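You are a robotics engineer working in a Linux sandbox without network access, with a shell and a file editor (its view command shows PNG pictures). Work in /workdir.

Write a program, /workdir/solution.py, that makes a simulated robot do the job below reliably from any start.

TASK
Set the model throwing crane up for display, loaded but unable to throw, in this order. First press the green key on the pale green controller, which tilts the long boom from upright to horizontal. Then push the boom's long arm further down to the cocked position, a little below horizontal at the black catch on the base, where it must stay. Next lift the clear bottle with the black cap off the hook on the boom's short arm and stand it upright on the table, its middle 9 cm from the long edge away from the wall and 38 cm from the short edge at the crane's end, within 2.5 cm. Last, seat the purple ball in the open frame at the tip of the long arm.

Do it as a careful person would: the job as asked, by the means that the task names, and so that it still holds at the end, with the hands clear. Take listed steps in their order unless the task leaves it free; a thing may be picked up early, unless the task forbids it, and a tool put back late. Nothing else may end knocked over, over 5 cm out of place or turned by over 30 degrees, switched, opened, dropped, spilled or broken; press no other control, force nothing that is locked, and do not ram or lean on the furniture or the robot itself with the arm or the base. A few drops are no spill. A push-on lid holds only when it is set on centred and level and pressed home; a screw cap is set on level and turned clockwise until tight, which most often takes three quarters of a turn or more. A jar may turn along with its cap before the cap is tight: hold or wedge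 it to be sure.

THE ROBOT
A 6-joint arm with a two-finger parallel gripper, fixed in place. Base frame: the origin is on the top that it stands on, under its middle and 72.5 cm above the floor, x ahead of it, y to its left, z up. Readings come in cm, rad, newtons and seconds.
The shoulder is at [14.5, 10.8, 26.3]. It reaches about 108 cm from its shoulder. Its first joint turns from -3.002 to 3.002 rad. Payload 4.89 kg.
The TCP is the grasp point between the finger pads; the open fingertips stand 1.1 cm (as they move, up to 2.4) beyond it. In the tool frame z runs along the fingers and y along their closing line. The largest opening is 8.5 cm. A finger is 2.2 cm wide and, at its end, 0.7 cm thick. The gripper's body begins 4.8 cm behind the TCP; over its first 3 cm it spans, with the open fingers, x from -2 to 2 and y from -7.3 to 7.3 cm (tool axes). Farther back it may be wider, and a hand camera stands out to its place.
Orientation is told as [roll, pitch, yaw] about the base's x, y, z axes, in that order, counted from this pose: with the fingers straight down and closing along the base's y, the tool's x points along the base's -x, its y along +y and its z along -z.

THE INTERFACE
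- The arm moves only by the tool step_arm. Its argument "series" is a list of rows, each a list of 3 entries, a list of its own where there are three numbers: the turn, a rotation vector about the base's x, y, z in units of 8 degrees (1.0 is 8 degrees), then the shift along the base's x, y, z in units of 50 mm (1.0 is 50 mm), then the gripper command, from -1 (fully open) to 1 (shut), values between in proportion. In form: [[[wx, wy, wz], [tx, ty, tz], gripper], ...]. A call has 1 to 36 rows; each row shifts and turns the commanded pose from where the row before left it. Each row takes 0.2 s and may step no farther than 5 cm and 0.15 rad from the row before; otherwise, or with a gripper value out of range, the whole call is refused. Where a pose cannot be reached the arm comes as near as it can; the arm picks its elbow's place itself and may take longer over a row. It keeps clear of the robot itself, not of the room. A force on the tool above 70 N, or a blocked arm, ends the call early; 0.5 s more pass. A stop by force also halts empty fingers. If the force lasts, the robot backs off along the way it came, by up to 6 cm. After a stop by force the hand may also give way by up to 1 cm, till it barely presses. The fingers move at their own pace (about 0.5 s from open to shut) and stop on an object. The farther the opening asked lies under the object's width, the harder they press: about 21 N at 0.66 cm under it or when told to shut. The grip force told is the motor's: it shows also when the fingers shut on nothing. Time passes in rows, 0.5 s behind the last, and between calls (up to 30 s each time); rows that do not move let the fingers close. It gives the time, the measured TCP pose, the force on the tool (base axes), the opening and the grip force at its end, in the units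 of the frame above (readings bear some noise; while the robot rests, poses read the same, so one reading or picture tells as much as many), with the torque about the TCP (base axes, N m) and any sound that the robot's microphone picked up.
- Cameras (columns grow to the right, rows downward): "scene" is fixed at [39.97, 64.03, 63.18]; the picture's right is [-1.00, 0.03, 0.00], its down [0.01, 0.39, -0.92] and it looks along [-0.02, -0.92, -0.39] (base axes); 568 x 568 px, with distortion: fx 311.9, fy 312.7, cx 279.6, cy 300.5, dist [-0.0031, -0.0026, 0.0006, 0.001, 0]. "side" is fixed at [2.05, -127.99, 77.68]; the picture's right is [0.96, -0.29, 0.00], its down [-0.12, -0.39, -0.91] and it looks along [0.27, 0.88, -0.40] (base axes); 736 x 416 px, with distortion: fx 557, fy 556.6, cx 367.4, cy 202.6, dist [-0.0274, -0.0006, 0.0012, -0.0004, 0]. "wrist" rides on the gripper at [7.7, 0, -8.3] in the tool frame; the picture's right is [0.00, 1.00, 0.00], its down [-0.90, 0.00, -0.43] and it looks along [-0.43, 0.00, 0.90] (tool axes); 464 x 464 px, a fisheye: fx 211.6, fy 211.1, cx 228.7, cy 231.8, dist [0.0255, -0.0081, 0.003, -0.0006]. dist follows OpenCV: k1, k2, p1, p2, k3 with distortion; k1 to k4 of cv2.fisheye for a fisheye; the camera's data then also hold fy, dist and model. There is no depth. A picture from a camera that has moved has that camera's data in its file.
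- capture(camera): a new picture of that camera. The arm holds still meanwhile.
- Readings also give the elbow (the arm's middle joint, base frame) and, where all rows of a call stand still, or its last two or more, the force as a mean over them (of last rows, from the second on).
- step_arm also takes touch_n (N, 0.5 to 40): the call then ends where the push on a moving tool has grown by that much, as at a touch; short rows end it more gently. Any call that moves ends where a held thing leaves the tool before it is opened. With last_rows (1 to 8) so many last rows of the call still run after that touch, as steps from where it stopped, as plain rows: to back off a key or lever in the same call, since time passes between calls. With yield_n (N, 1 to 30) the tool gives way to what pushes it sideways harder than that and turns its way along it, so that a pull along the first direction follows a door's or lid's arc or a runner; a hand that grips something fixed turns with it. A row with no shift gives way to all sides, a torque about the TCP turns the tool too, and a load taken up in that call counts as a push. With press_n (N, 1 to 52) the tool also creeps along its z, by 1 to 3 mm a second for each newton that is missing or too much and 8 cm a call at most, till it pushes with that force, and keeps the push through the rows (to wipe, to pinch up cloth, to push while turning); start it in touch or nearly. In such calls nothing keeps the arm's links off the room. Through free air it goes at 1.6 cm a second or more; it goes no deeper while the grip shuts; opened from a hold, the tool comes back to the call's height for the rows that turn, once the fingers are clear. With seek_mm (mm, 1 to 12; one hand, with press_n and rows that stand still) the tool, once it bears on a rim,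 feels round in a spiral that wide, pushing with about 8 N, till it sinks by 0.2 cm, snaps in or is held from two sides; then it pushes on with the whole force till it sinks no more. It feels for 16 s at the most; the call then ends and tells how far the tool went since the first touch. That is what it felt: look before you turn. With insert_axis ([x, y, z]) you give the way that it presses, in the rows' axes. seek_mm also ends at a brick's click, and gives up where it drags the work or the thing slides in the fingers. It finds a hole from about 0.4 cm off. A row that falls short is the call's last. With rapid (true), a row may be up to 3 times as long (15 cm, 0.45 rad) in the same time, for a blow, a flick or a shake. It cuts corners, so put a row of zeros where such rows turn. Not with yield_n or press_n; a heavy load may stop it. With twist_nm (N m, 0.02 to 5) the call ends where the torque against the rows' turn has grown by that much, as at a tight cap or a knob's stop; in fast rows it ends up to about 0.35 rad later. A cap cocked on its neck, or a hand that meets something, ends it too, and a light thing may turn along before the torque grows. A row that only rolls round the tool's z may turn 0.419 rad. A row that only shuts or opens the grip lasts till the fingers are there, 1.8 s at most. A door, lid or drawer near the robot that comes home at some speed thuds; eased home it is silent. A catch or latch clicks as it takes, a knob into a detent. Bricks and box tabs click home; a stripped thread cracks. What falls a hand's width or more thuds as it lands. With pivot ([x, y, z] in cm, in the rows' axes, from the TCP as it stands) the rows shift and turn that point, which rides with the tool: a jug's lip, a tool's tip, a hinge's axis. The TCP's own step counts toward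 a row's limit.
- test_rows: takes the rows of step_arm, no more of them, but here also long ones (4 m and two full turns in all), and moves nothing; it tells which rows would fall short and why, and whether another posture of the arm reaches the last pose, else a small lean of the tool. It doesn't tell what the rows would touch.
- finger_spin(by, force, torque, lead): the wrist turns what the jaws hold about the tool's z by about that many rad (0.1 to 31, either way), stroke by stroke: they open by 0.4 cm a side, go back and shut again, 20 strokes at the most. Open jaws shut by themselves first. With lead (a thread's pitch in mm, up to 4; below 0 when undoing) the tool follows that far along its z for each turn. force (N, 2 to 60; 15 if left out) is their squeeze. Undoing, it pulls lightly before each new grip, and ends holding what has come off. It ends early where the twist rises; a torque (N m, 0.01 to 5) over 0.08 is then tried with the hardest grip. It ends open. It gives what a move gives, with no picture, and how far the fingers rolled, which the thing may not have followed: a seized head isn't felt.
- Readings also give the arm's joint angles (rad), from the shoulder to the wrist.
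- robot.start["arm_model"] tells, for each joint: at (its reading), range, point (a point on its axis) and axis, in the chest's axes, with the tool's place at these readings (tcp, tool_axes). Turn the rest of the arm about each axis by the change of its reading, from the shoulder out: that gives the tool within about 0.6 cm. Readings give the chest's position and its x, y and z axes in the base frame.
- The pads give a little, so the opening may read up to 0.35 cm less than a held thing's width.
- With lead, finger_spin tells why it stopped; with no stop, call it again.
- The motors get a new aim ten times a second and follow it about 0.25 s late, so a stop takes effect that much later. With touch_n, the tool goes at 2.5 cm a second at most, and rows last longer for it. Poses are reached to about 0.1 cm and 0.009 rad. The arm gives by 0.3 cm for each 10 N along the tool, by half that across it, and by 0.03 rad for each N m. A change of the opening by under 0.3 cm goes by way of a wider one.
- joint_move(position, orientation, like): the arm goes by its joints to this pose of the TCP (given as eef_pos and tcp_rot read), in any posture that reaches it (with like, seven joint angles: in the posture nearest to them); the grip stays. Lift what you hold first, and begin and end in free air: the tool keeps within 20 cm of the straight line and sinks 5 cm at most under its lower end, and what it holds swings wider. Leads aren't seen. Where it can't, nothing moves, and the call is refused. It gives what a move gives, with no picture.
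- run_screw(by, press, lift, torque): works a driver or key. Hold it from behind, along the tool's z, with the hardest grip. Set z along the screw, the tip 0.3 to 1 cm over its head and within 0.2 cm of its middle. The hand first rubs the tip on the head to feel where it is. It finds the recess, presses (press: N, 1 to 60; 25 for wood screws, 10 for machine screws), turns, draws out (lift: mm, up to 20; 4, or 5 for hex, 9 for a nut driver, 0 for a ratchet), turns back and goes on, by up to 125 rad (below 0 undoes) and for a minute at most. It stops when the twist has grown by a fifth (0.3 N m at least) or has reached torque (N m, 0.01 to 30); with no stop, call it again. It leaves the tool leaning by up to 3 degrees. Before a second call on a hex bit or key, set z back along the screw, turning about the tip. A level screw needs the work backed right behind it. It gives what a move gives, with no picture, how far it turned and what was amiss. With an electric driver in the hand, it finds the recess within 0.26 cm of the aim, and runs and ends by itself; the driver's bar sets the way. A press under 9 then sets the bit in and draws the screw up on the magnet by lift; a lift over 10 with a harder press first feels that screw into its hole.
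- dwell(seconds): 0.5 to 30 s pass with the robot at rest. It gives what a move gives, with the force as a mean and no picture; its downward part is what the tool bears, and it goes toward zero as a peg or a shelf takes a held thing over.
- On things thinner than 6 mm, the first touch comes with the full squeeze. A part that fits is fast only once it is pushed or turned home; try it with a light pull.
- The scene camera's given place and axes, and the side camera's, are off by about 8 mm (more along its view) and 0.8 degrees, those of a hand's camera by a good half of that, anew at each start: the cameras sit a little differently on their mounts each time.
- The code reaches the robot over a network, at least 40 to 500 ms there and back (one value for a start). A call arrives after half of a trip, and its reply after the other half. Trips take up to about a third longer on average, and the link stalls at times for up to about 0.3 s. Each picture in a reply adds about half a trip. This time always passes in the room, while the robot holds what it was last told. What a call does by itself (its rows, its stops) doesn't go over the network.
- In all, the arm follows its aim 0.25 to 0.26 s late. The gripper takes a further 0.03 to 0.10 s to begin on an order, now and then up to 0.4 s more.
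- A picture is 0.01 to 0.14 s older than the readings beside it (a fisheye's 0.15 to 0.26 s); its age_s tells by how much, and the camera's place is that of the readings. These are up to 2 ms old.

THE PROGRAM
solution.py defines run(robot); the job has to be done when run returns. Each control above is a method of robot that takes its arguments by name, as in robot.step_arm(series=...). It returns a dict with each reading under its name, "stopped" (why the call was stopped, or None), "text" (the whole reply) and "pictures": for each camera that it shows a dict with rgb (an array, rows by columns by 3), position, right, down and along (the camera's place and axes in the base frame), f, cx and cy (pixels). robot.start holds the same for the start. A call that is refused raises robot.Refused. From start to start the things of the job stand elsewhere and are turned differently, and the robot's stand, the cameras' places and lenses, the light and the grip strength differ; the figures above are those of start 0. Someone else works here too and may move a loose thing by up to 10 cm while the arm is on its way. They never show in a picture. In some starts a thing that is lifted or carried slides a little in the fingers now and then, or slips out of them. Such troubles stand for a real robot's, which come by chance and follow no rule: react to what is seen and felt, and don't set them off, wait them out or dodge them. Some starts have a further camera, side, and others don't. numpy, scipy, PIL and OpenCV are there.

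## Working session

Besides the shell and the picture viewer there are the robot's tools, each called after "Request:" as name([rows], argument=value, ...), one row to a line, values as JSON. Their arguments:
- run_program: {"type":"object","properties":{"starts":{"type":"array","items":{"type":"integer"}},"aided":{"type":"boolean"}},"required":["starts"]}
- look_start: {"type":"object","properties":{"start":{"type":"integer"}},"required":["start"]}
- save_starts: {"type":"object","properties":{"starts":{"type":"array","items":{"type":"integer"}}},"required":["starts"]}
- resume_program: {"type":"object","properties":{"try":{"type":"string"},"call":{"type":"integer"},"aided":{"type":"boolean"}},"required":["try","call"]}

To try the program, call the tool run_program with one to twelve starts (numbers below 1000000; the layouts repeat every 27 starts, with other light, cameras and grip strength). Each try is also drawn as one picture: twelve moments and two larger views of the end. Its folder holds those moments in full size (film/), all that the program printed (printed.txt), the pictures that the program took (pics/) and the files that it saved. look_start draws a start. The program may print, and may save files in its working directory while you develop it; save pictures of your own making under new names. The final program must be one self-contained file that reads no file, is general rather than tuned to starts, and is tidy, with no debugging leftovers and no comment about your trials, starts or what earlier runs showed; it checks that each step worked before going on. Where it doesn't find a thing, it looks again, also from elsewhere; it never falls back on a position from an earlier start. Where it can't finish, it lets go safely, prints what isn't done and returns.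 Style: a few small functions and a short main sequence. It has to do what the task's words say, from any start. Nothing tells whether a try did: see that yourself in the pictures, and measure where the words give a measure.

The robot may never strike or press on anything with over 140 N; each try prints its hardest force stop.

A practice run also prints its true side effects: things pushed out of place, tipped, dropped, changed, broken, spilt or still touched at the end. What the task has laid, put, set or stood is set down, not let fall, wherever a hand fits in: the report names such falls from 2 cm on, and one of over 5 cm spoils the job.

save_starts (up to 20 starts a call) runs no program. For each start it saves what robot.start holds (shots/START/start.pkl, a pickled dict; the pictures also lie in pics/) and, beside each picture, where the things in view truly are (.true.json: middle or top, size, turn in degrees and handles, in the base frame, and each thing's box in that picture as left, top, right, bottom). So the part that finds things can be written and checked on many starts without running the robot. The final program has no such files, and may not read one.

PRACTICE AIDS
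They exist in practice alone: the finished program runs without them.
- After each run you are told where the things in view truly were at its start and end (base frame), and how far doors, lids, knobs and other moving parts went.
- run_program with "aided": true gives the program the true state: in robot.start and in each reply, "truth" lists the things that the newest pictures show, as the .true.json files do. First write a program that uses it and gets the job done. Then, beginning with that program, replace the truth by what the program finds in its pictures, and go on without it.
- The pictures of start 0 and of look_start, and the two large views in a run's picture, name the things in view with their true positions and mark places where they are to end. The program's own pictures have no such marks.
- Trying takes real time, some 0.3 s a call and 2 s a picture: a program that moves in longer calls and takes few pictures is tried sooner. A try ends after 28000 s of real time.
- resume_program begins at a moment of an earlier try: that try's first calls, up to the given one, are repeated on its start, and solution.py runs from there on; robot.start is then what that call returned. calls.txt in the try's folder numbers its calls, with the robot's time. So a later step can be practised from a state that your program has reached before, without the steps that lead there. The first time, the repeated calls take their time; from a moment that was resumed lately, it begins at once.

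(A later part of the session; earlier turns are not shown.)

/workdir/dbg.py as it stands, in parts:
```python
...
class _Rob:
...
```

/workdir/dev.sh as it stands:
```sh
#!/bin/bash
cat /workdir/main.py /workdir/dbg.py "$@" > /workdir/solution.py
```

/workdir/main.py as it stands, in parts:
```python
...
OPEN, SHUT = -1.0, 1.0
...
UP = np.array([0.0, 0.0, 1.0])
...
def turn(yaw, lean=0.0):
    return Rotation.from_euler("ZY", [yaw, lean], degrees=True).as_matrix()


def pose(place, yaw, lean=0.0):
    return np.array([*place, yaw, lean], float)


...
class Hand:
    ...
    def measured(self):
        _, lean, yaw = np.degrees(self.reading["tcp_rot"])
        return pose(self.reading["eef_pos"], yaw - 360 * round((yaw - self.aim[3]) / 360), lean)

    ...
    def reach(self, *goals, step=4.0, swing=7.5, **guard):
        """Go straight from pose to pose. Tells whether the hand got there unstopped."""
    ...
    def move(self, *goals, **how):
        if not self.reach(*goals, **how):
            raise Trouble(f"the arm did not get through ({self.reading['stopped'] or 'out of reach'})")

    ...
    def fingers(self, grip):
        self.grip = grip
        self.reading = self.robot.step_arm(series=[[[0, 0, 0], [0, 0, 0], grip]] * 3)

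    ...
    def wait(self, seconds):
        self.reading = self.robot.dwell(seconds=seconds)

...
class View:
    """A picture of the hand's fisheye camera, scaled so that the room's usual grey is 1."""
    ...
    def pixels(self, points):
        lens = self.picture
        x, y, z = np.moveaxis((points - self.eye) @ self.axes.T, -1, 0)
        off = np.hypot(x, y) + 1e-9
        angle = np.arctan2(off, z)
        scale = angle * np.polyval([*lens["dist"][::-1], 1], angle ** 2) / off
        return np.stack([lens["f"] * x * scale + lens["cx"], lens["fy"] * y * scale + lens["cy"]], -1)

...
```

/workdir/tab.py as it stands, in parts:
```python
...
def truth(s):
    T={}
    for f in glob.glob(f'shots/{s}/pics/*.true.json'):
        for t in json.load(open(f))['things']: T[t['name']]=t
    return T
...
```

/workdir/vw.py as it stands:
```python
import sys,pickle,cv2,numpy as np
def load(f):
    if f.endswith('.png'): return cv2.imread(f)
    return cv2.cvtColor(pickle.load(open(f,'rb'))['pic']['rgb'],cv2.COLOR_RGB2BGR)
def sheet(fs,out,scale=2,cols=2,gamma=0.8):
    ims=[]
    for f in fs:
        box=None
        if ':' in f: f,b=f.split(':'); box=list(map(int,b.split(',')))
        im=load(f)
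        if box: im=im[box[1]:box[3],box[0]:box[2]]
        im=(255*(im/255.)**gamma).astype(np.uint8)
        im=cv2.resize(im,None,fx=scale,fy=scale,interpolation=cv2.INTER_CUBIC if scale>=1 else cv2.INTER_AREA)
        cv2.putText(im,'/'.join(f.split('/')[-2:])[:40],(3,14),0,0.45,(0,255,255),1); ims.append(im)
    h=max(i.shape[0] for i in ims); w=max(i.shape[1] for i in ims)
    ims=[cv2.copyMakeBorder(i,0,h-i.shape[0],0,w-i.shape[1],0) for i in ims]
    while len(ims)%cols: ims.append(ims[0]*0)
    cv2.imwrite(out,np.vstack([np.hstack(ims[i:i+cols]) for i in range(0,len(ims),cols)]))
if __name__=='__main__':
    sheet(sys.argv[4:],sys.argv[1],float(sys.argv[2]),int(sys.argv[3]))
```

```bash
cd /workdir && cut -c1-260 runs/009_start0/printed.txt | head -120
```

```text
1 step_arm 8  t 2.9 [50.1, -7.78, 57.92] [0.0, 0.0, 0.0] F [-0.3, 0.5, 0.0] w 8.53  
2 capture
  find_pivot -> Crane([ 59.16 -29.72  18.1 ], 1.36)  (0.1s)
  find_crane -> Crane([ 59.15 -29.32  18.1 ], -0.64)  (0.3s)
  find_controller -> [29.89, -11.3, 4.4]  (0.0s)
3 step_arm 4  t 4.7 [39.95, -5.27, 58.15] [0.0, 0.0, -1.0] F [0.1, -0.2, 0.3] w 8.53  
4 step_arm 8  t 6.8 [38.94, -3.3, 30.38] [0.0, 0.0, -1.0] F [0.4, 0.3, 0.3] w 8.53  
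5 capture
  find_keys -> [[31.37, -12.37, 4.6], [29.92, -7.24, 4.6], [27.26, -10.11, 4.4]]  (0.1s)
6 step_arm 24  t 12.4 [35.53, -9.53, 28.5] [-0.0, 0.0, -171.0] F [0.9, -0.3, 0.4] w 8.53  
7 capture
  find_keys -> [[32.09, -12.08, 4.6], [30.64, -6.99, 4.6], [27.95, -9.81, 4.4]]  (0.1s)
8 step_arm 5  t 14.2 [35.49, -1.05, 15.67] [0.0, -0.0, -171.0] F [0.2, -0.4, -0.3] w 8.53  
9 capture
  find_keys -> None  (0.1s)
10 step_arm 12  t 17.3 [43.17, -10.25, 15.66] [0.0, 0.0, -90.0] F [-0.1, 0.2, 0.0] w 8.53  
11 capture
  find_keys -> [[31.61, -12.0, 4.6], [30.16, -6.86, 4.6], [27.41, -9.74, 4.4]]  (0.1s)
12 step_arm 13  t 20.7 [34.52, -11.21, 13.37] [0.0, -0.0, -1.0] F [0.0, 0.5, 0.2] w 8.53  
13 capture
  find_keys -> [[31.51, -12.22, 4.6], [30.08, -7.07, 4.6], [27.41, -9.91, 4.4]]  (0.1s)
  fit_mount -> ([-0.14, 0.1, 0.32, 0.28, -0.39, -0.05], 0.10)  (0.0s)
14 step_arm 3  t 22.6 [34.52, -11.21, 13.42] [0.0, -0.0, -1.0] F [0.0, 0.1, 0.0] w 0.04  
15 step_arm 4  t 24.0 [34.52, -11.21, 13.42] [0.0, -0.0, -1.0] F [-0.2, 0.2, 0.1] w 0.04  
16 capture
  find_keys -> [[31.76, -12.23, 4.6], [30.33, -7.15, 4.6], [27.71, -9.96, 4.4]]  (0.1s)
17 step_arm 6  t 26.0 [31.77, -12.22, 10.02] [0.0, 0.0, 16.0] F [0.1, -0.1, 0.6] w 0.04  
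18 step_arm 4  t 27.4 [31.77, -12.21, 10.02] [0.0, 0.0, 16.0] F [0.2, 0.4, -0.3] w 0.04  
19 capture
  find_keys -> [[31.73, -12.26, 4.6], [30.3, -7.18, 4.6], [27.71, -9.95, 4.4]]  (0.1s)
20 step_arm 32 5 t 34.1 [31.84, -12.17, 6.93] [-0.0, -0.0, 16.0] F [-0.3, -0.1, 1.2] w 0.04 STOP stopped in row 30: the force on the tool changed by as much as was asked; the commanded pose now lies on the r ['heard: click, click, click, click']
21 step_arm 4  t 36.2 [31.57, -12.29, 15.01] [-0.0, 0.0, 16.0] F [0.7, 0.7, -0.2] w 0.04  
22 step_arm 3  t 38.0 [31.57, -12.29, 15.0] [-0.0, 0.0, 16.0] F [0.3, 0.4, 0.2] w 8.53  
23 dwell 0  t 41.6 [31.57, -12.29, 15.0] [-0.0, 0.0, 16.0] F [0.0, 0.3, 0.3] w 8.53  
24 step_arm 23  t 46.7 [49.46, -14.31, 35.11] [-0.0, -15.0, -91.0] F [-0.9, -0.4, -0.5] w 8.53  
25 capture
  find_rise -> 0.75  (0.1s)
26 step_arm 16  t 51.4 [55.12, -29.39, 38.19] [0.0, 0.0, -1.0] F [0.1, 0.4, -0.5] w 8.53  
27 capture
  find_pivot -> Crane([ 59.6  -28.91  18.1 ], -0.38)  (0.1s)
  find_crane -> Crane([ 59.6  -29.01  18.1 ], -0.18)  (0.3s)
28 step_arm 10  t 55.0 [37.56, -29.11, 23.13] [-0.0, 0.0, -0.0] F [0.5, -0.1, 0.4] w 0.01  
29 step_arm 33 8 t 62.1 [37.56, -28.96, 15.47] [-0.0, 0.0, -0.0] F [-0.8, -0.3, 3.5] w 0.01  
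30 step_arm 11  t 64.9 [37.58, -28.95, 17.86] [-0.0, 0.0, -0.0] F [0.6, 0.0, -0.4] w 0.01  
31 step_arm 3  t 66.1 [37.55, -28.72, 23.84] [-0.0, 0.0, -0.0] F [-0.2, -0.4, 0.5] w 0.01  
32 step_arm 18  t 70.2 [49.65, -14.19, 35.2] [-0.0, -15.0, -90.0] F [-0.2, 0.5, 0.3] w 8.5  
33 capture
  find_rise -> -12.75  (0.1s)
34 step_arm 16  t 74.2 [49.65, 1.08, 36.18] [-0.0, 0.0, -0.0] F [0.8, -0.2, -0.2] w 8.5  
35 capture
  find_edge -> ([56.02, 2.85, 0.0], [1.0, -0.02, -0.0])  (0.2s)
36 step_arm 15  t 78.0 [33.75, -39.83, 35.99] [0.0, -0.0, -90.0] F [0.1, 0.0, 0.8] w 8.5  
37 capture
  find_edge -> ([31.64, -34.78, 0.0], [0.17, -0.99, -0.0])  (0.2s)
  find_goal -> [47.08, 6.46, 19.55]  (0.3s)
38 step_arm 17  t 82.3 [83.05, -19.28, 29.17] [-0.0, 0.0, -90.0] F [-0.2, 0.8, 0.7] w 8.5  
39 capture
  best_shift -> ([-0.22, 0.3, 0.0], 0.48830274)  (0.0s)
  find_cap -> [82.38, -28.79, 15.1]  (0.0s)
40 step_arm 16  t 86.2 [84.52, -28.74, 27.19] [-0.0, -4.0, -0.0] F [-0.4, -0.6, 1.1] w 8.5  
41 step_arm 2  t 87.1 [84.52, -28.83, 27.27] [-0.0, -4.0, -0.0] F [-0.1, 0.2, -0.6] w 8.5  
42 step_arm 30 4 t 93.7 [83.68, -28.79, 15.88] [-0.0, 8.0, -0.0] F [0.4, 0.2, 0.6] w 8.5  
43 step_arm 3  t 95.1 [83.69, -28.78, 15.92] [-0.0, 8.0, -0.0] F [-0.6, -0.1, 0.1] w 7.27  
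44 step_arm 34 9 t 102.5 [89.65, -28.84, 22.06] [-0.0, -9.0, -0.0] F [-0.5, -0.3, -2.4] w 7.27  
45 step_arm 27  t 108.4 [48.06, 6.28, 24.08] [-0.0, -9.0, -0.0] F [-0.2, 0.6, -2.6] w 7.27  
46 step_arm 3  t 109.6 [48.09, 6.51, 22.34] [-0.0, -9.0, -0.0] F [0.4, -0.6, -2.8] w 7.27  
47 step_arm 27 3 t 113.1 [48.17, 6.57, 20.83] [-0.0, -9.0, -0.0] F [0.0, 0.2, -3.7] w 7.27 STOP stopped in row 15: the force on the tool changed by as much as was asked; the commanded pose now lies on the r 
48 step_arm 3  t 114.5 [48.17, 6.57, 20.83] [-0.0, -9.0, -0.0] F [0.3, -0.6, 0.2] w 8.51  
49 step_arm 8  t 116.7 [48.06, 6.59, 29.87] [-0.0, -9.0, -0.0] F [-0.1, 0.0, 0.5] w 8.51  
50 step_arm 6  t 118.5 [37.87, 6.65, 33.47] [0.0, -1.0, -0.0] F [-0.4, -0.3, -0.3] w 8.51  
51 capture
  best_shift -> ([0.22, 0.02, 0.0], 0.46738806)  (0.1s)
  find_cap -> [47.3, 6.48, 19.55]  (0.1s)
52 step_arm 16  t 122.4 [49.79, -13.96, 35.13] [-0.0, -15.0, -90.0] F [-1.0, 0.3, -0.3] w 8.51  
53 capture
  find_rise -> -18.00  (0.1s)
54 step_arm 20  t 127.9 [12.22, -29.05, 15.25] [0.0, 0.0, 180.0] F [-0.8, -0.2, -0.5] w 8.51  
55 capture
  best_shift -> ([-0.21, -0.22, -0.07], 0.69701815)  (0.0s)
  find_frame -> [12.76, -29.08, 3.3]  (0.0s)
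56 step_arm 33  t 135.4 [53.55, -8.88, 38.19] [-0.0, 0.0, -0.0] F [-0.7, 0.5, 0.2] w 8.51  
57 capture
  find_ball -> [53.38, -12.85, 2.6]  (0.0s)
58 step_arm 20  t 140.3 [53.34, -10.78, 15.05] [-0.0, -10.0, -90.0] F [-0.4, -0.9, 0.4] w 8.51  
59 capture
  find_ball -> [53.36, -12.88, 2.6]  (0.0s)
60 step_arm 3  t 141.7 [53.09, -11.92, 9.04] [-0.0, -10.0, -90.0] F [0.7, 0.6, -1.4] w 8.51  
61 step_arm 14 5 t 145.3 [53.44, -12.95, 2.93] [-0.0, -10.0, -90.0] F [0.6, 1.0, 0.4] w 8.51  
62 step_arm 3  t 146.8 [53.42, -12.89, 3.0] [-0.0, -10.0, -90.0] F [0.7, 0.4, 1.1] w 5.17  
63 step_arm 10  t 149.4 [53.5, -10.66, 14.74] [-0.0, -10.0, -90.0] F [-0.8, -1.3, 0.0] w 5.17  
64 step_arm 21  t 154.2 [11.75, -28.74, 16.01] [0.0, 0.0, -180.0] F [0.3, 0.2, -0.8] w 5.11  
65 step_arm 7  t 156.2 [11.88, -29.14, 7.2] [-0.0, 0.0, 180.0] F [-0.2, 0.0, 0.4] w 5.11  
66 step_arm 27 3 t 159.6 [11.86, -29.16, 5.58] [-0.0, 0.0, 180.0] F [0.2, -0.3, -0.5] w 5.11 STOP stopped in row 14: the force on the tool changed by as much as was asked; the commanded pose now lies on the r 
67 step_arm 3  t 161.0 [11.87, -29.14, 5.57] [-0.0, 0.0, 180.0] F [-0.3, 0.3, 0.6] w 8.53  
68 step_arm 8  t 163.1 [11.84, -29.05, 14.59] [-0.0, 0.0, 180.0] F [-0.1, -0.3, 0.1] w 8.53  
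69 capture
  find_ball -> [9.02, -26.87, 5.11]  (0.0s)
70 step_arm 33  t 170.4 [53.73, -9.05, 38.34] [0.0, 0.0, -0.0] F [-0.2, 0.3, 0.4] w 8.53  
71 capture
  find_ball -> None  (0.0s)
72 step_arm 9  t 173.7 [53.73, 12.94, 38.13] [0.0, 0.0, 0.0] F [-0.7, 0.1, -0.4] w 8.53  
73 capture
  find_ball -> None  (0.0s)
74 step_arm 16  t 177.6 [35.61, -14.87, 37.84] [0.0, -0.0, -90.0] F [-0.1, 0.0, -0.4] w 8.53  
75 capture
  find_ball -> [7.54, -26.69, 2.6]  (0.0s)
76 step_arm 16  t 181.7 [5.13, -26.34, 16.72] [-4.0, -10.0, -29.0] F [-0.4, -6.8, 38.9] w 8.58  
77 capture
  find_ball -> None  (0.0s)
78 step_arm 21  t 186.5 [54.07, -8.84, 37.2] [-0.0, 0.0, -1.0] F [-0.3, 0.0, -0.1] w 8.51  
79 capture
  find_ball -> None  (0.0s)
80 step_arm 9  t 189.0 [53.55, 13.16, 37.63] [-0.0, -0.0, -0.0] F [-0.4, 0.5, 0.2] w 8.51  
81 capture
  find_ball -> None  (0.0s)
82 step_arm 16  t 192.9 [35.72, -14.65, 37.82] [0.0, 0.0, -90.0] F [1.0, 0.0, -0.1] w 8.51  
83 capture
  find_ball -> [7.54, -26.71, 2.6]  (0.0s)
84 step_arm 16  t 197.0 [6.11, -25.89, 14.67] [0.0, -10.0, -30.0] F [0.5, -0.6, 0.2] w 8.51  
85 capture
```

View /workdir/runs/009_start0/film.png

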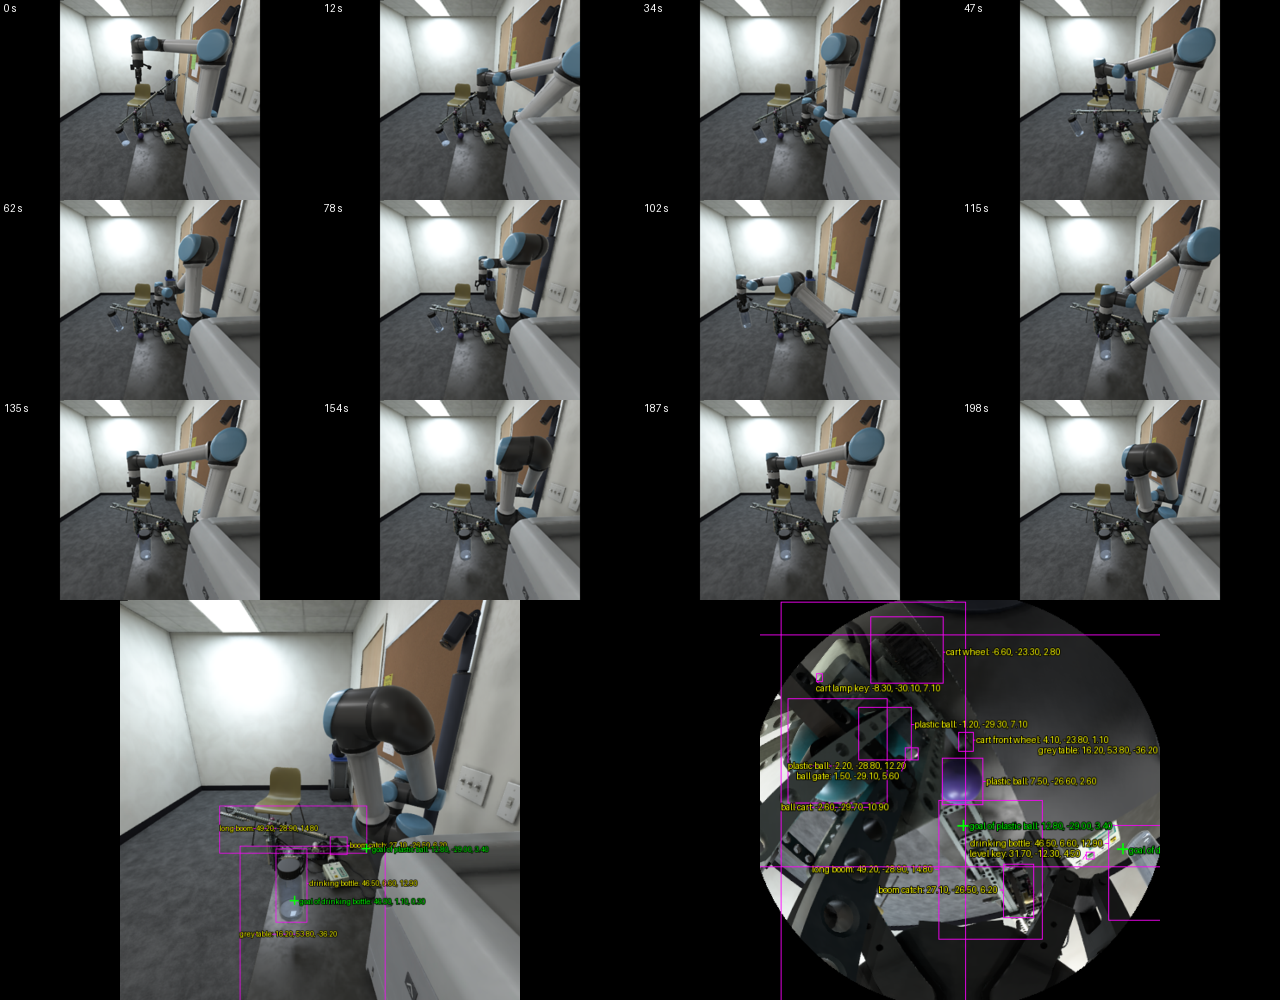

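```bash
cd /workdir && python vw.py v/a.png 1 3 runs/009_start0/v{009,025,035,037,055,069}.pkl
```

```text
(no output)
```

View /workdir/v/a.png

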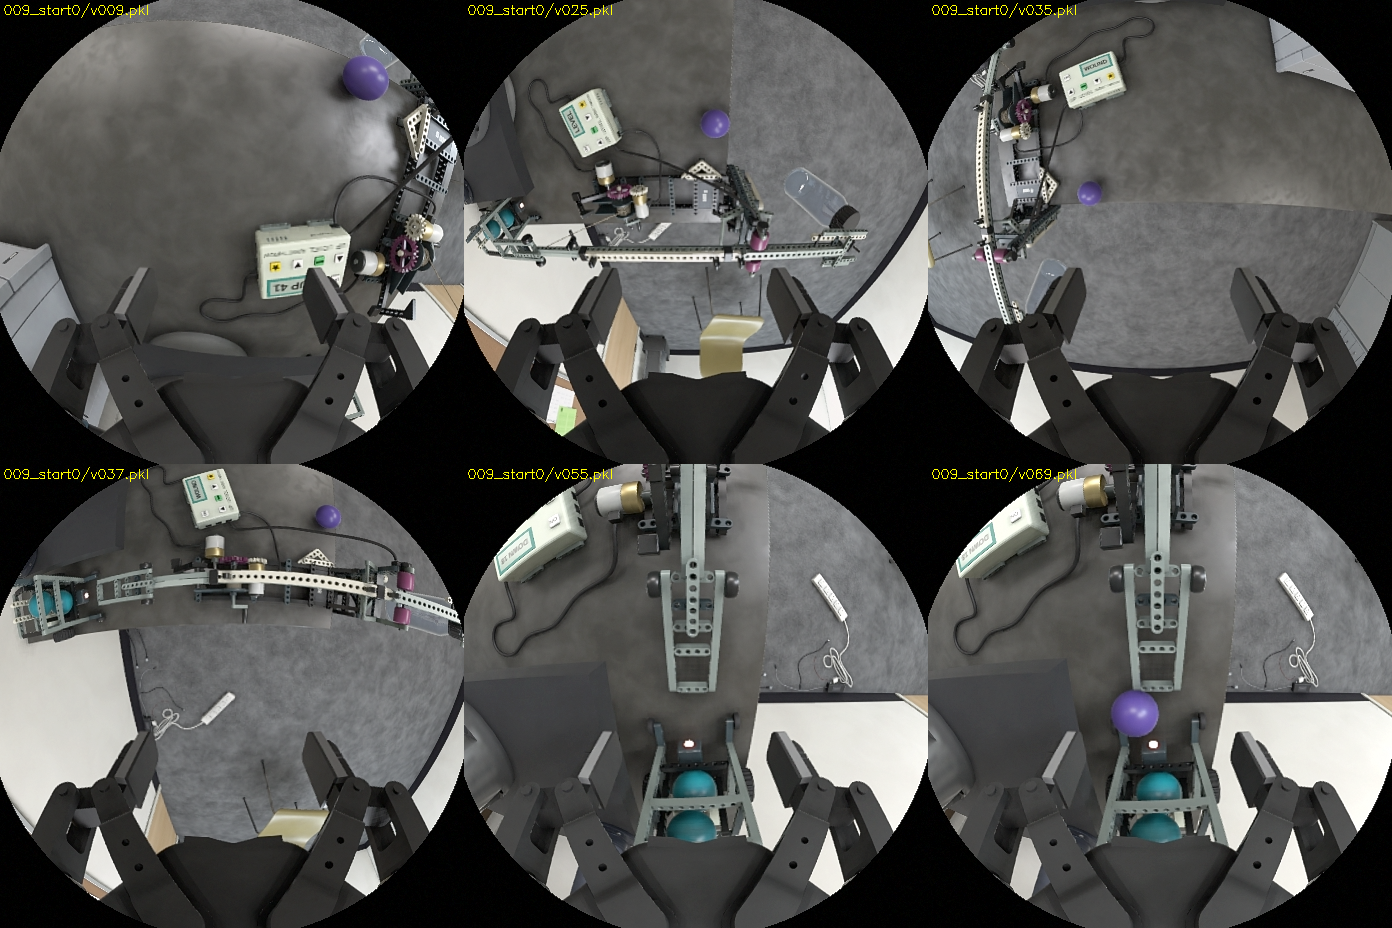

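```bash
cd /workdir && cat > t8.py <<'EOF'
from main import *
import pickle,sys
def L(f,m=None):
    d=pickle.load(open(f,'rb')); return View(d['pic'],d.get('mount',M0) if m is None else m)
M0=np.array([-0.14, 0.1, 0.32, 0.28, -0.39, -0.05])
def rect(v,o,u,w,W,H,res=0.03,step=1):
    a,b=np.meshgrid(np.arange(-W,W,res),np.arange(-H,H,res))
    X=np.array(o,float)+a[...,None]*np.array(u,float)+b[...,None]*np.array(w,float)
    m=v.pixels(X).astype(np.float32); im=cv2.remap(cv2.cvtColor(v.picture['rgb'],cv2.COLOR_RGB2BGR),m[...,0],m[...,1],cv2.INTER_CUBIC)
    im=(255*(im/255.)**.7).astype(np.uint8); ov=im.copy()
    for k in range(-int(W),int(W)+1,step): x=int((k+W)/res); cv2.line(ov,(x,0),(x,im.shape[0]),(0,255,255) if k else (0,0,255),1)
    for k in range(-int(H),int(H)+1,step): y=int((k+H)/res); cv2.line(ov,(0,y),(im.shape[1],y),(0,255,255) if k else (0,0,255),1)
    return cv2.addWeighted(im,.75,ov,.25,0)
if __name__=='__main__':
    A=turn(0,-18); o=[12.8,-29,3.4]
    ims=[rect(L(f),o,A[:,0],-A[:,1],8,5,0.025) for f in('runs/009_start0/v055.pkl','runs/008_start0/f1_wrist.pkl','runs/008_start0/f2_wrist.pkl','runs/008_start0/f0_wrist.pkl','runs/009_start0/v069.pkl','runs/009_start0/v085.pkl')]
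    for f in('runs/009_start0/v055.pkl','runs/008_start0/f1_wrist.pkl','runs/008_start0/f2_wrist.pkl','runs/008_start0/f0_wrist.pkl','runs/009_start0/v085.pkl'): print(L(f).eye)
    cv2.imwrite('v/a.png',np.vstack([np.hstack(ims[i:i+2]) for i in (0,2,4)]))
EOF
python t8.py; grep -h -A12 '"boom ball frame"' shots/0/pics/000_wrist.true.json | head -40; python - <<'EOF'
from tab import truth
T=truth(0)
for k in ('boom ball frame','plastic ball','long boom'): print(T[k])
EOF
```

```text
[ 19.72594886 -28.969518    23.34737462]
[ 14.738978 -29.308706  28.114398]
[ 23.621516 -28.929934  30.184658]
[ 24.890986 -21.64762   35.973276]
[ -1.48232623 -21.65378061  21.29114907]
{"time_s": 0.0, "things": [{"name": "level key", "centre": [31.7, -12.3, 4.5], "handles": [[31.7, -12.3, 4.7]], "moves": "slides", "axis": [0.0, 0.0, -1.0], "now": -0.0, "shut_open": [0.0, 0.2], "box": [257, 81, 264, 87]}, {"name": "long boom", "centre": [51.3, -28.9, 25.2], "handles": [[44.3, -28.9, 31.3]], "moves": "turns", "axis": [0.0, -1.0, 0.0], "pivot": [59.4, -28.9, 18.1], "now": -0.0, "shut_open": [0.0, 54.0], "box": [36, -13, 218, 253]}, {"name": "drinking bottle", "centre": [75.2, -28.9, -8.6], "size": [8.8, 10.1, 25.8], "yaw": 90.0, "tilt": 17, "foot_top_z": [-22.5, 5.2], "box": [190, 202, 215, 246]}, {"name": "grey table", "centre": [16.2, 53.8, -36.2], "size": [182.5, 80.1, 72.5], "yaw": 90.0, "tilt": 0, "foot_top_z": [-72.5, 0.0], "box": [120, -8, 474, 204]}, {"name": "plastic ball", "centre": [53.3, -12.8, 2.6], "size": [5.2, 5.2, 5.2], "yaw": 174.0, "tilt": 0, "foot_top_z": [0.0, 5.2], "box": [245, 160, 266, 180]}, {"name": "boom ball frame", "top": [22.8, -29.0, 50.4], "size": [4.0, 3.6], "yaw": -180.0}, {"name": "winch string", "centre": [32.5, -29.0, 22.1], "corners": [[30.2, -29.0, 42.0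], [30.2, -29.0, 42.0], [36.0, -28.9, 5.0], [36.0, -28.9, 5.0]], "top_z": 42.0, "box": [80, -13, 204, 119]}, {"name": "angle sensor cable", "centre": [46.3, -19.3, 8.6], "corners": [[34.3, -17.2, 1.4], [58.5, -23.0, 16.7], [58.2, -22.4, 16.7], [33.7, -16.2, 1.4]], "top_z": 16.7, "box": [211, 92, 245, 208]}]}
{'name': 'boom ball frame', 'top': [22.8, -29.0, 50.4], 'size': [4.0, 3.6], 'yaw': -180.0}
{'name': 'plastic ball', 'centre': [53.3, -12.8, 2.6], 'size': [5.2, 5.2, 5.2], 'yaw': 174.0, 'tilt': 0, 'foot_top_z': [0.0, 5.2], 'box': [221, 377, 239, 395]}
{'name': 'long boom', 'centre': [51.3, -28.9, 25.2], 'handles': [[44.3, -28.9, 31.3]], 'moves': 'turns', 'axis': [0.0, -1.0, 0.0], 'pivot': [59.4, -28.9, 18.1], 'now': -0.0, 'shut_open': [0.0, 54.0], 'box': [167, 210, 341, 363]}
```

View /workdir/v/a.png

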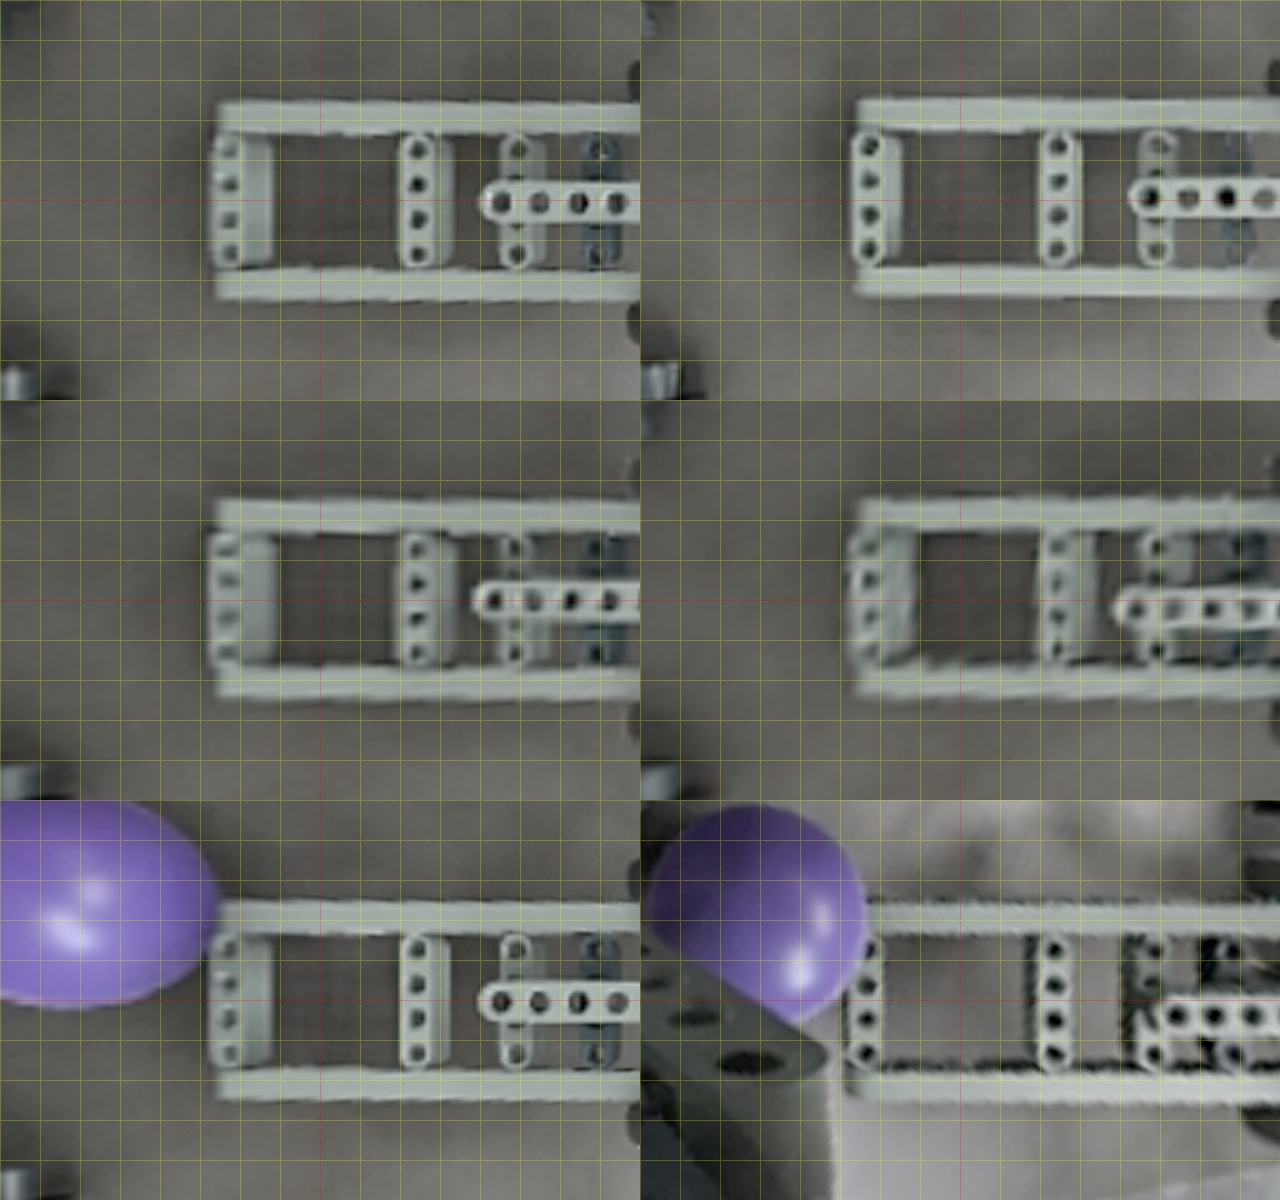

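```bash
cd /workdir && cat > x1.py <<'EOF'

def _tb(r,tag):
    for t in r.get('truth',[]):
        if t['name']=='plastic ball' and t['centre'][0]>5: print('   TRUE',tag,t['centre'])
        if t['name']=='long boom': print('   TRUE boom',t['now'])
def snap(hand,tag):
    r=hand.robot.capture(camera='wrist'); _tb(r,tag); _pk.dump(dict(pic=r['pictures']['wrist'],mount=hand.mount),open('v%03d.pkl'%hand.robot.n,'wb'))
def run(robot):
    robot=_Rob(robot); hand=Hand(robot); hand.grip=SHUT; hand.mount=np.array([-0.14, 0.1, 0.32, 0.28, -0.39, -0.05])
    snap(hand,'lifted')
    hand.aim=hand.measured()
    target=pose((11.86,-29.1,5.6),-180)
    hand.move(pose((*hand.aim[:2],16),*hand.aim[3:]),pose((11.86,-29.1,16),-180),step=2.5)
    snap(hand,'carried')
    hand.move(target+pose(1.5*UP,0),step=1.5)
    snap(hand,'above')
    hand.reach(target-pose(1.5*UP,0),step=0.12,touch_n=3)
    snap(hand,'touch')
    hand.fingers(OPEN)
    snap(hand,'open')
    hand.wait(2); snap(hand,'open2')
EOF
./dev.sh x1.py; sed -n 60,68p runs/009_start0/calls.txt | cut -c1-150
```

```text
60 141.7 s step_arm
61 145.3 s step_arm
62 146.8 s step_arm
63 149.4 s step_arm
64 154.2 s step_arm
65 156.2 s step_arm
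66 159.6 s step_arm
67 161.0 s step_arm
68 163.1 s step_arm
```

Request:
resume_program(try="009_start0", call=63, aided=true)

```text
start 0: the program ran to its end; ended at 164 s after 11 calls; force stops 0; side effects: none; picture: runs/010_start0/film.png
truly, at the start (base frame, cm): level key middle [31.7, -12.3, 4.5], slid to -0.0 (shut 0.0, open 0.2); long boom middle [51.3, -28.9, 25.2], turned to -0.0 degrees (shut 0.0, open 54.0); drinking bottle middle [75.2, -28.9, -8.6], turned 90.0 degrees; grey table middle [16.2, 53.8, -36.2], turned 90.0 degrees; plastic ball middle [53.3, -12.8, 2.6], turned 174.0 degrees; boom ball frame top [22.8, -29.0, 50.4], turned -180.0 degrees; winch string middle [32.5, -29.0, 22.1]; angle sensor cable middle [46.3, -19.3, 8.6]
truly, at the end (base frame, cm): long boom middle [49.2, -28.9, 14.8], turned to 59.0 degrees (shut 0.0, open 54.0); drinking bottle middle [46.5, 6.6, 12.9], turned 90.0 degrees; grey table middle [16.2, 53.8, -36.2], turned 90.0 degrees; plastic ball middle [5.6, -30.8, 2.6], turned -125.0 degrees; boom ball frame top [12.8, -29.0, 3.4], turned -180.0 degrees; cart front wheel middle [5.5, -34.5, 1.1], turned to -0.6 degrees (shut 0.0, open 360.0); ball gate middle [2.1, -29.0, 5.6], turned to 0.0 degrees (shut 0.0, open 95.0); cart front wheel middle [4.8, -23.8, 1.1], turned to -0.6 degrees (shut 0.0, open 360.0); plastic ball middle [-0.5, -29.2, 7.1], turned 85.0 degrees; plastic ball middle [-1.6, -28.9, 12.2], turned -9.0 degrees; boom catch middle [27.1, -26.5, 6.2], turned to -0.0 degrees (shut 0.0, open 20.0); ball cart middle [-2.0, -29.6, 10.9], turned 94.0 degrees; cart wheel middle [-5.1, -36.6, 2.8], turned to -0.2 degrees (shut 0.0, open 360.0); cart wheel middle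 [-6.0, -23.2, 2.8], turned to -0.2 degrees (shut 0.0, open 360.0); cart lamp key middle [-7.6, -30.0, 7.1], slid to -0.0 (shut 0.0, open 0.2); winch string middle [32.0, -28.8, 4.4]
truly, parts that move: level key slides from 0 (shut) to 2 (open) mm: -0 at the start, -0 to 1.8 on the way, -0 at the end; long boom turns from 0 (shut) to 54 (open) degrees: -0 at the start, -0 to 59 on the way, 59 at the end; throw key slides from 0 (shut) to 2 (open) mm: -0 at the start, -0 to -0 on the way, -0 at the end; arm key slides from 0 (shut) to 2 (open) mm: -0 at the start, -0 to -0 on the way, -0 at the end; up key slides from 0 (shut) to 2 (open) mm: -0 at the start, -0 to -0 on the way, -0 at the end; controller power key slides from 0 (shut) to 2 (open) mm: -0 at the start, -0 to -0 on the way, -0 at the end; winch motor pinion turns from 0 (shut) to 360 (open) degrees: 0 at the start, 0 to 1059.4 on the way, 1059.4 at the end; boom catch turns from 0 (shut) to 20 (open) degrees: -0 at the start, -0 to -0 on the way, -0 at the end
1 capture
   TRUE boom 59.0
   TRUE lifted [53.5, -10.6, 14.3]
2 step_arm 21  t 154.3 [11.69, -28.75, 16.13] [-0.0, -0.0, -180.0] F [-0.2, 0.3, -1.0] w 5.11  
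3 capture
   TRUE boom 59.0
   TRUE carried [11.9, -28.7, 16.9]
4 step_arm 7  t 156.4 [11.95, -29.16, 7.27] [-0.0, -0.0, -180.0] F [-0.8, -0.8, 0.2] w 5.11  
5 capture
   TRUE boom 59.0
   TRUE above [12.1, -29.2, 8.1]
6 step_arm 27 3 t 160.1 [11.89, -29.1, 5.54] [-0.0, 0.0, -180.0] F [-0.7, 0.7, 0.7] w 5.11 STOP stopped in row 15: the force on the tool changed by as much as was asked; the commanded pose now lies on the r 
7 capture
   TRUE boom 59.0
   TRUE touch [12.1, -29.1, 6.4]
8 step_arm 3  t 161.6 [11.89, -29.1, 5.53] [-0.0, 0.0, -180.0] F [-0.7, -0.6, 0.0] w 8.52  
9 capture
   TRUE boom 59.0
   TRUE open [5.6, -30.6, 2.6]
10 dwell 0  t 164.3 [11.89, -29.1, 5.53] [-0.0, 0.0, -180.0] F [-0.3, -0.3, -0.2] w 8.52  
11 capture
   TRUE boom 59.0
   TRUE open2 [5.6, -30.8, 2.6]
```

```bash
cd /workdir && python vw.py v/a.png 2 3 runs/010_start0/v{001,003,005,007,009}.pkl:110,130,350,370
```

```text
(no output)
```

View /workdir/v/a.png

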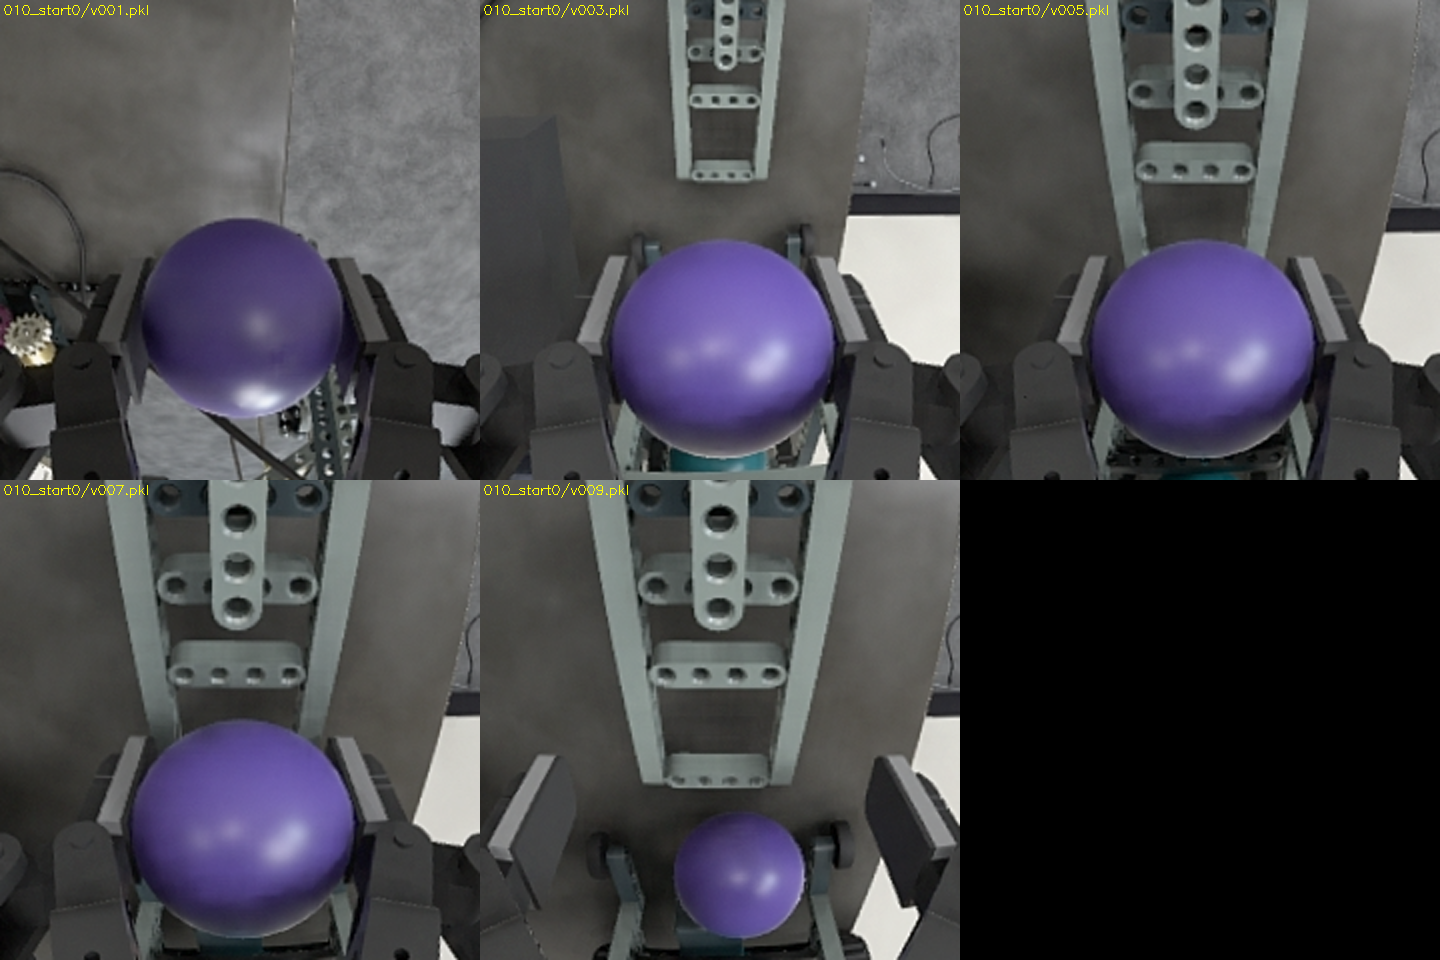

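```bash
cd /workdir && cat > xb.py <<'EOF'

def _tb(r,tag):
    for t in r.get('truth',[]):
        if t['name']=='plastic ball' and t['centre'][0]>5:
            R=Rotation.from_euler('xyz',r['tcp_rot']).as_matrix() if 'tcp_rot' in r else None
            print('   TRUE',tag,t['centre'],'in hand',None if R is None else np.round((np.array(t['centre'])-r['eef_pos'])@R,2),r.get('grip_width'),r.get('finger_force'))
def snap(hand,tag):
    r=hand.robot.capture(camera='wrist'); r={**hand.reading,**r}; _tb(r,tag); _pk.dump(dict(pic=r['pictures']['wrist'],mount=hand.mount),open('v%03d.pkl'%hand.robot.n,'wb'))
EOF
cat > x1.py <<'EOF'
def run(robot):
    robot=_Rob(robot); hand=Hand(robot); hand.grip=SHUT; hand.mount=np.array([-0.14, 0.1, 0.32, 0.28, -0.39, -0.05])
    snap(hand,'lifted')
    hand.wait(8); snap(hand,'waited')
    hand.aim=hand.measured()
    a=pose((*hand.aim[:2],16),*hand.aim[3:]); b=pose((11.86,-29.1,16),-180)
    for k in (0.25,0.5,0.75,1):
        hand.move(a+(b-a)*k,step=2.5); snap(hand,'carried %g'%k)
    hand.move(a,step=2.5); snap(hand,'back')
    hand.move(b,step=2.5); snap(hand,'again')
EOF
./dev.sh xb.py x1.py
```

```text
(no output)
```

Request:
resume_program(try="009_start0", call=63, aided=true)

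```text
start 0: the program ran to its end; ended at 175 s after 15 calls; force stops 0; side effects: ball is still touched; picture: runs/011_start0/film.png
truly, at the start (base frame, cm): level key middle [31.7, -12.3, 4.5], slid to -0.0 (shut 0.0, open 0.2); long boom middle [51.3, -28.9, 25.2], turned to -0.0 degrees (shut 0.0, open 54.0); drinking bottle middle [75.2, -28.9, -8.6], turned 90.0 degrees; grey table middle [16.2, 53.8, -36.2], turned 90.0 degrees; plastic ball middle [53.3, -12.8, 2.6], turned 174.0 degrees; boom ball frame top [22.8, -29.0, 50.4], turned -180.0 degrees; winch string middle [32.5, -29.0, 22.1]; angle sensor cable middle [46.3, -19.3, 8.6]
truly, at the end (base frame, cm): level key middle [31.7, -12.3, 4.5], slid to -0.0 (shut 0.0, open 0.2); long boom middle [49.2, -28.9, 14.8], turned to 59.0 degrees (shut 0.0, open 54.0); drinking bottle middle [46.5, 6.6, 12.9], turned 90.0 degrees; grey table middle [16.2, 53.8, -36.2], turned 90.0 degrees; plastic ball middle [12.1, -28.9, 15.7], turned 85.0 degrees; boom ball frame top [12.8, -29.0, 3.4], turned -180.0 degrees; plastic ball middle [-1.6, -28.9, 12.2], turned -9.0 degrees; plastic ball middle [-0.5, -29.2, 7.1], turned 85.0 degrees; cart front wheel middle [5.5, -34.5, 1.1], turned to -0.0 degrees (shut 0.0, open 360.0); cart front wheel middle [4.8, -23.8, 1.1], turned to -0.1 degrees (shut 0.0, open 360.0); boom catch middle [27.1, -26.5, 6.2], turned to -0.0 degrees (shut 0.0, open 20.0); ball cart middle [-2.0, -29.6, 10.9], turned 94.0 degrees; cart lamp key middle [-7.6, -30.0, 7.1], slid to -0.0 (shut 0.0, open 0.2); cart wheel middle [-5.0, -36.6, 2.8], turned to -0.0 degrees (shut 0.0, open 360.0); cart wheel middle [-6.0, -23.2, 2.8], turned to -0.0 degrees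 (shut 0.0, open 360.0); winch string middle [32.0, -28.8, 4.4]
truly, parts that move: level key slides from 0 (shut) to 2 (open) mm: -0 at the start, -0 to -0 on the way, -0 at the end; long boom turns from 0 (shut) to 54 (open) degrees: -0 at the start, -0 to 59 on the way, 59 at the end; winch motor pinion turns from 0 (shut) to 360 (open) degrees: 1059.4 at the start, 1059.4 to 1059.4 on the way, 1059.4 at the end; up key slides from 0 (shut) to 2 (open) mm: -0 at the start, -0 to -0 on the way, -0 at the end; controller power key slides from 0 (shut) to 2 (open) mm: -0 at the start, -0 to -0 on the way, -0 at the end; winch crank turns from 0 (shut) to 360 (open) degrees: 706.3 at the start, 706.3 to 706.3 on the way, 706.3 at the end; boom catch turns from 0 (shut) to 20 (open) degrees: -0 at the start, -0 to -0 on the way, -0 at the end; arm key slides from 0 (shut) to 2 (open) mm: -0 at the start, -0 to -0 on the way, -0 at the end
1 capture
   TRUE lifted [53.5, -10.6, 14.3] in hand [-0.13  0.02 -0.41] 5.16 20.8
2 dwell 0  t 158.1 [53.48, -10.66, 14.72] [-0.0, -10.0, -90.0] F [-0.7, 0.1, -0.1] w 5.16  
3 capture
   TRUE waited [53.5, -10.6, 14.3] in hand [-0.13  0.02 -0.4 ] 5.16 20.3
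4 step_arm 6  t 159.9 [43.14, -15.15, 16.12] [-0.0, -8.0, -112.0] F [0.3, -0.4, 0.3] w 5.16  
5 capture
   TRUE carried 0.25 [43.2, -15.1, 15.7] in hand [-0.12  0.04 -0.41] 5.16 20.9
6 step_arm 6  t 161.8 [32.59, -19.76, 16.03] [-0.0, -5.0, -135.0] F [0.4, -0.5, 0.8] w 5.16  
7 capture
   TRUE carried 0.5 [32.7, -19.7, 15.6] in hand [-0.16  0.04 -0.42] 5.16 20.1
8 step_arm 6  t 163.7 [22.15, -24.31, 16.27] [0.0, -3.0, -157.0] F [-0.4, -0.3, -0.4] w 5.16  
9 capture
   TRUE carried 0.75 [22.3, -24.3, 15.9] in hand [-0.16  0.05 -0.36] 5.16 20.7
10 step_arm 6  t 165.6 [11.79, -29.05, 16.01] [-0.0, 0.0, -180.0] F [0.2, 0.0, -0.6] w 5.16  
11 capture
   TRUE carried 1 [12.0, -29.1, 15.6] in hand [-0.21  0.05 -0.41] 5.16 20.9
12 step_arm 20  t 170.4 [53.63, -11.01, 15.7] [-0.0, -10.0, -90.0] F [0.5, 0.2, -0.4] w 5.16  
13 capture
   TRUE back [53.6, -10.9, 15.3] in hand [-0.18 -0.03 -0.38] 5.16 20.7
14 step_arm 20  t 175.1 [11.9, -28.87, 16.05] [-0.0, -0.0, -180.0] F [-0.6, -0.3, 1.1] w 5.16  
15 capture
   TRUE again [12.1, -28.9, 15.7] in hand [-0.2   0.03 -0.35] 5.16 20.7
```

```bash
cd /workdir && cat > t9.py <<'EOF'
from t8 import *
np.set_printoptions(precision=2,suppress=True,linewidth=200)
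v1=L('runs/009_start0/v035.pkl'); v2=L('runs/009_start0/v037.pkl')
a=rect(v1,[54,3,0],[0,1,0],[1,0,0],30,10,0.05,5); b=rect(v2,[32,-40,0],[1,0,0],[0,-1,0],30,10,0.05,5)
cv2.imwrite('v/a.png',np.vstack([a,b]))
EOF
python t9.py
```

```text
(no output)
```

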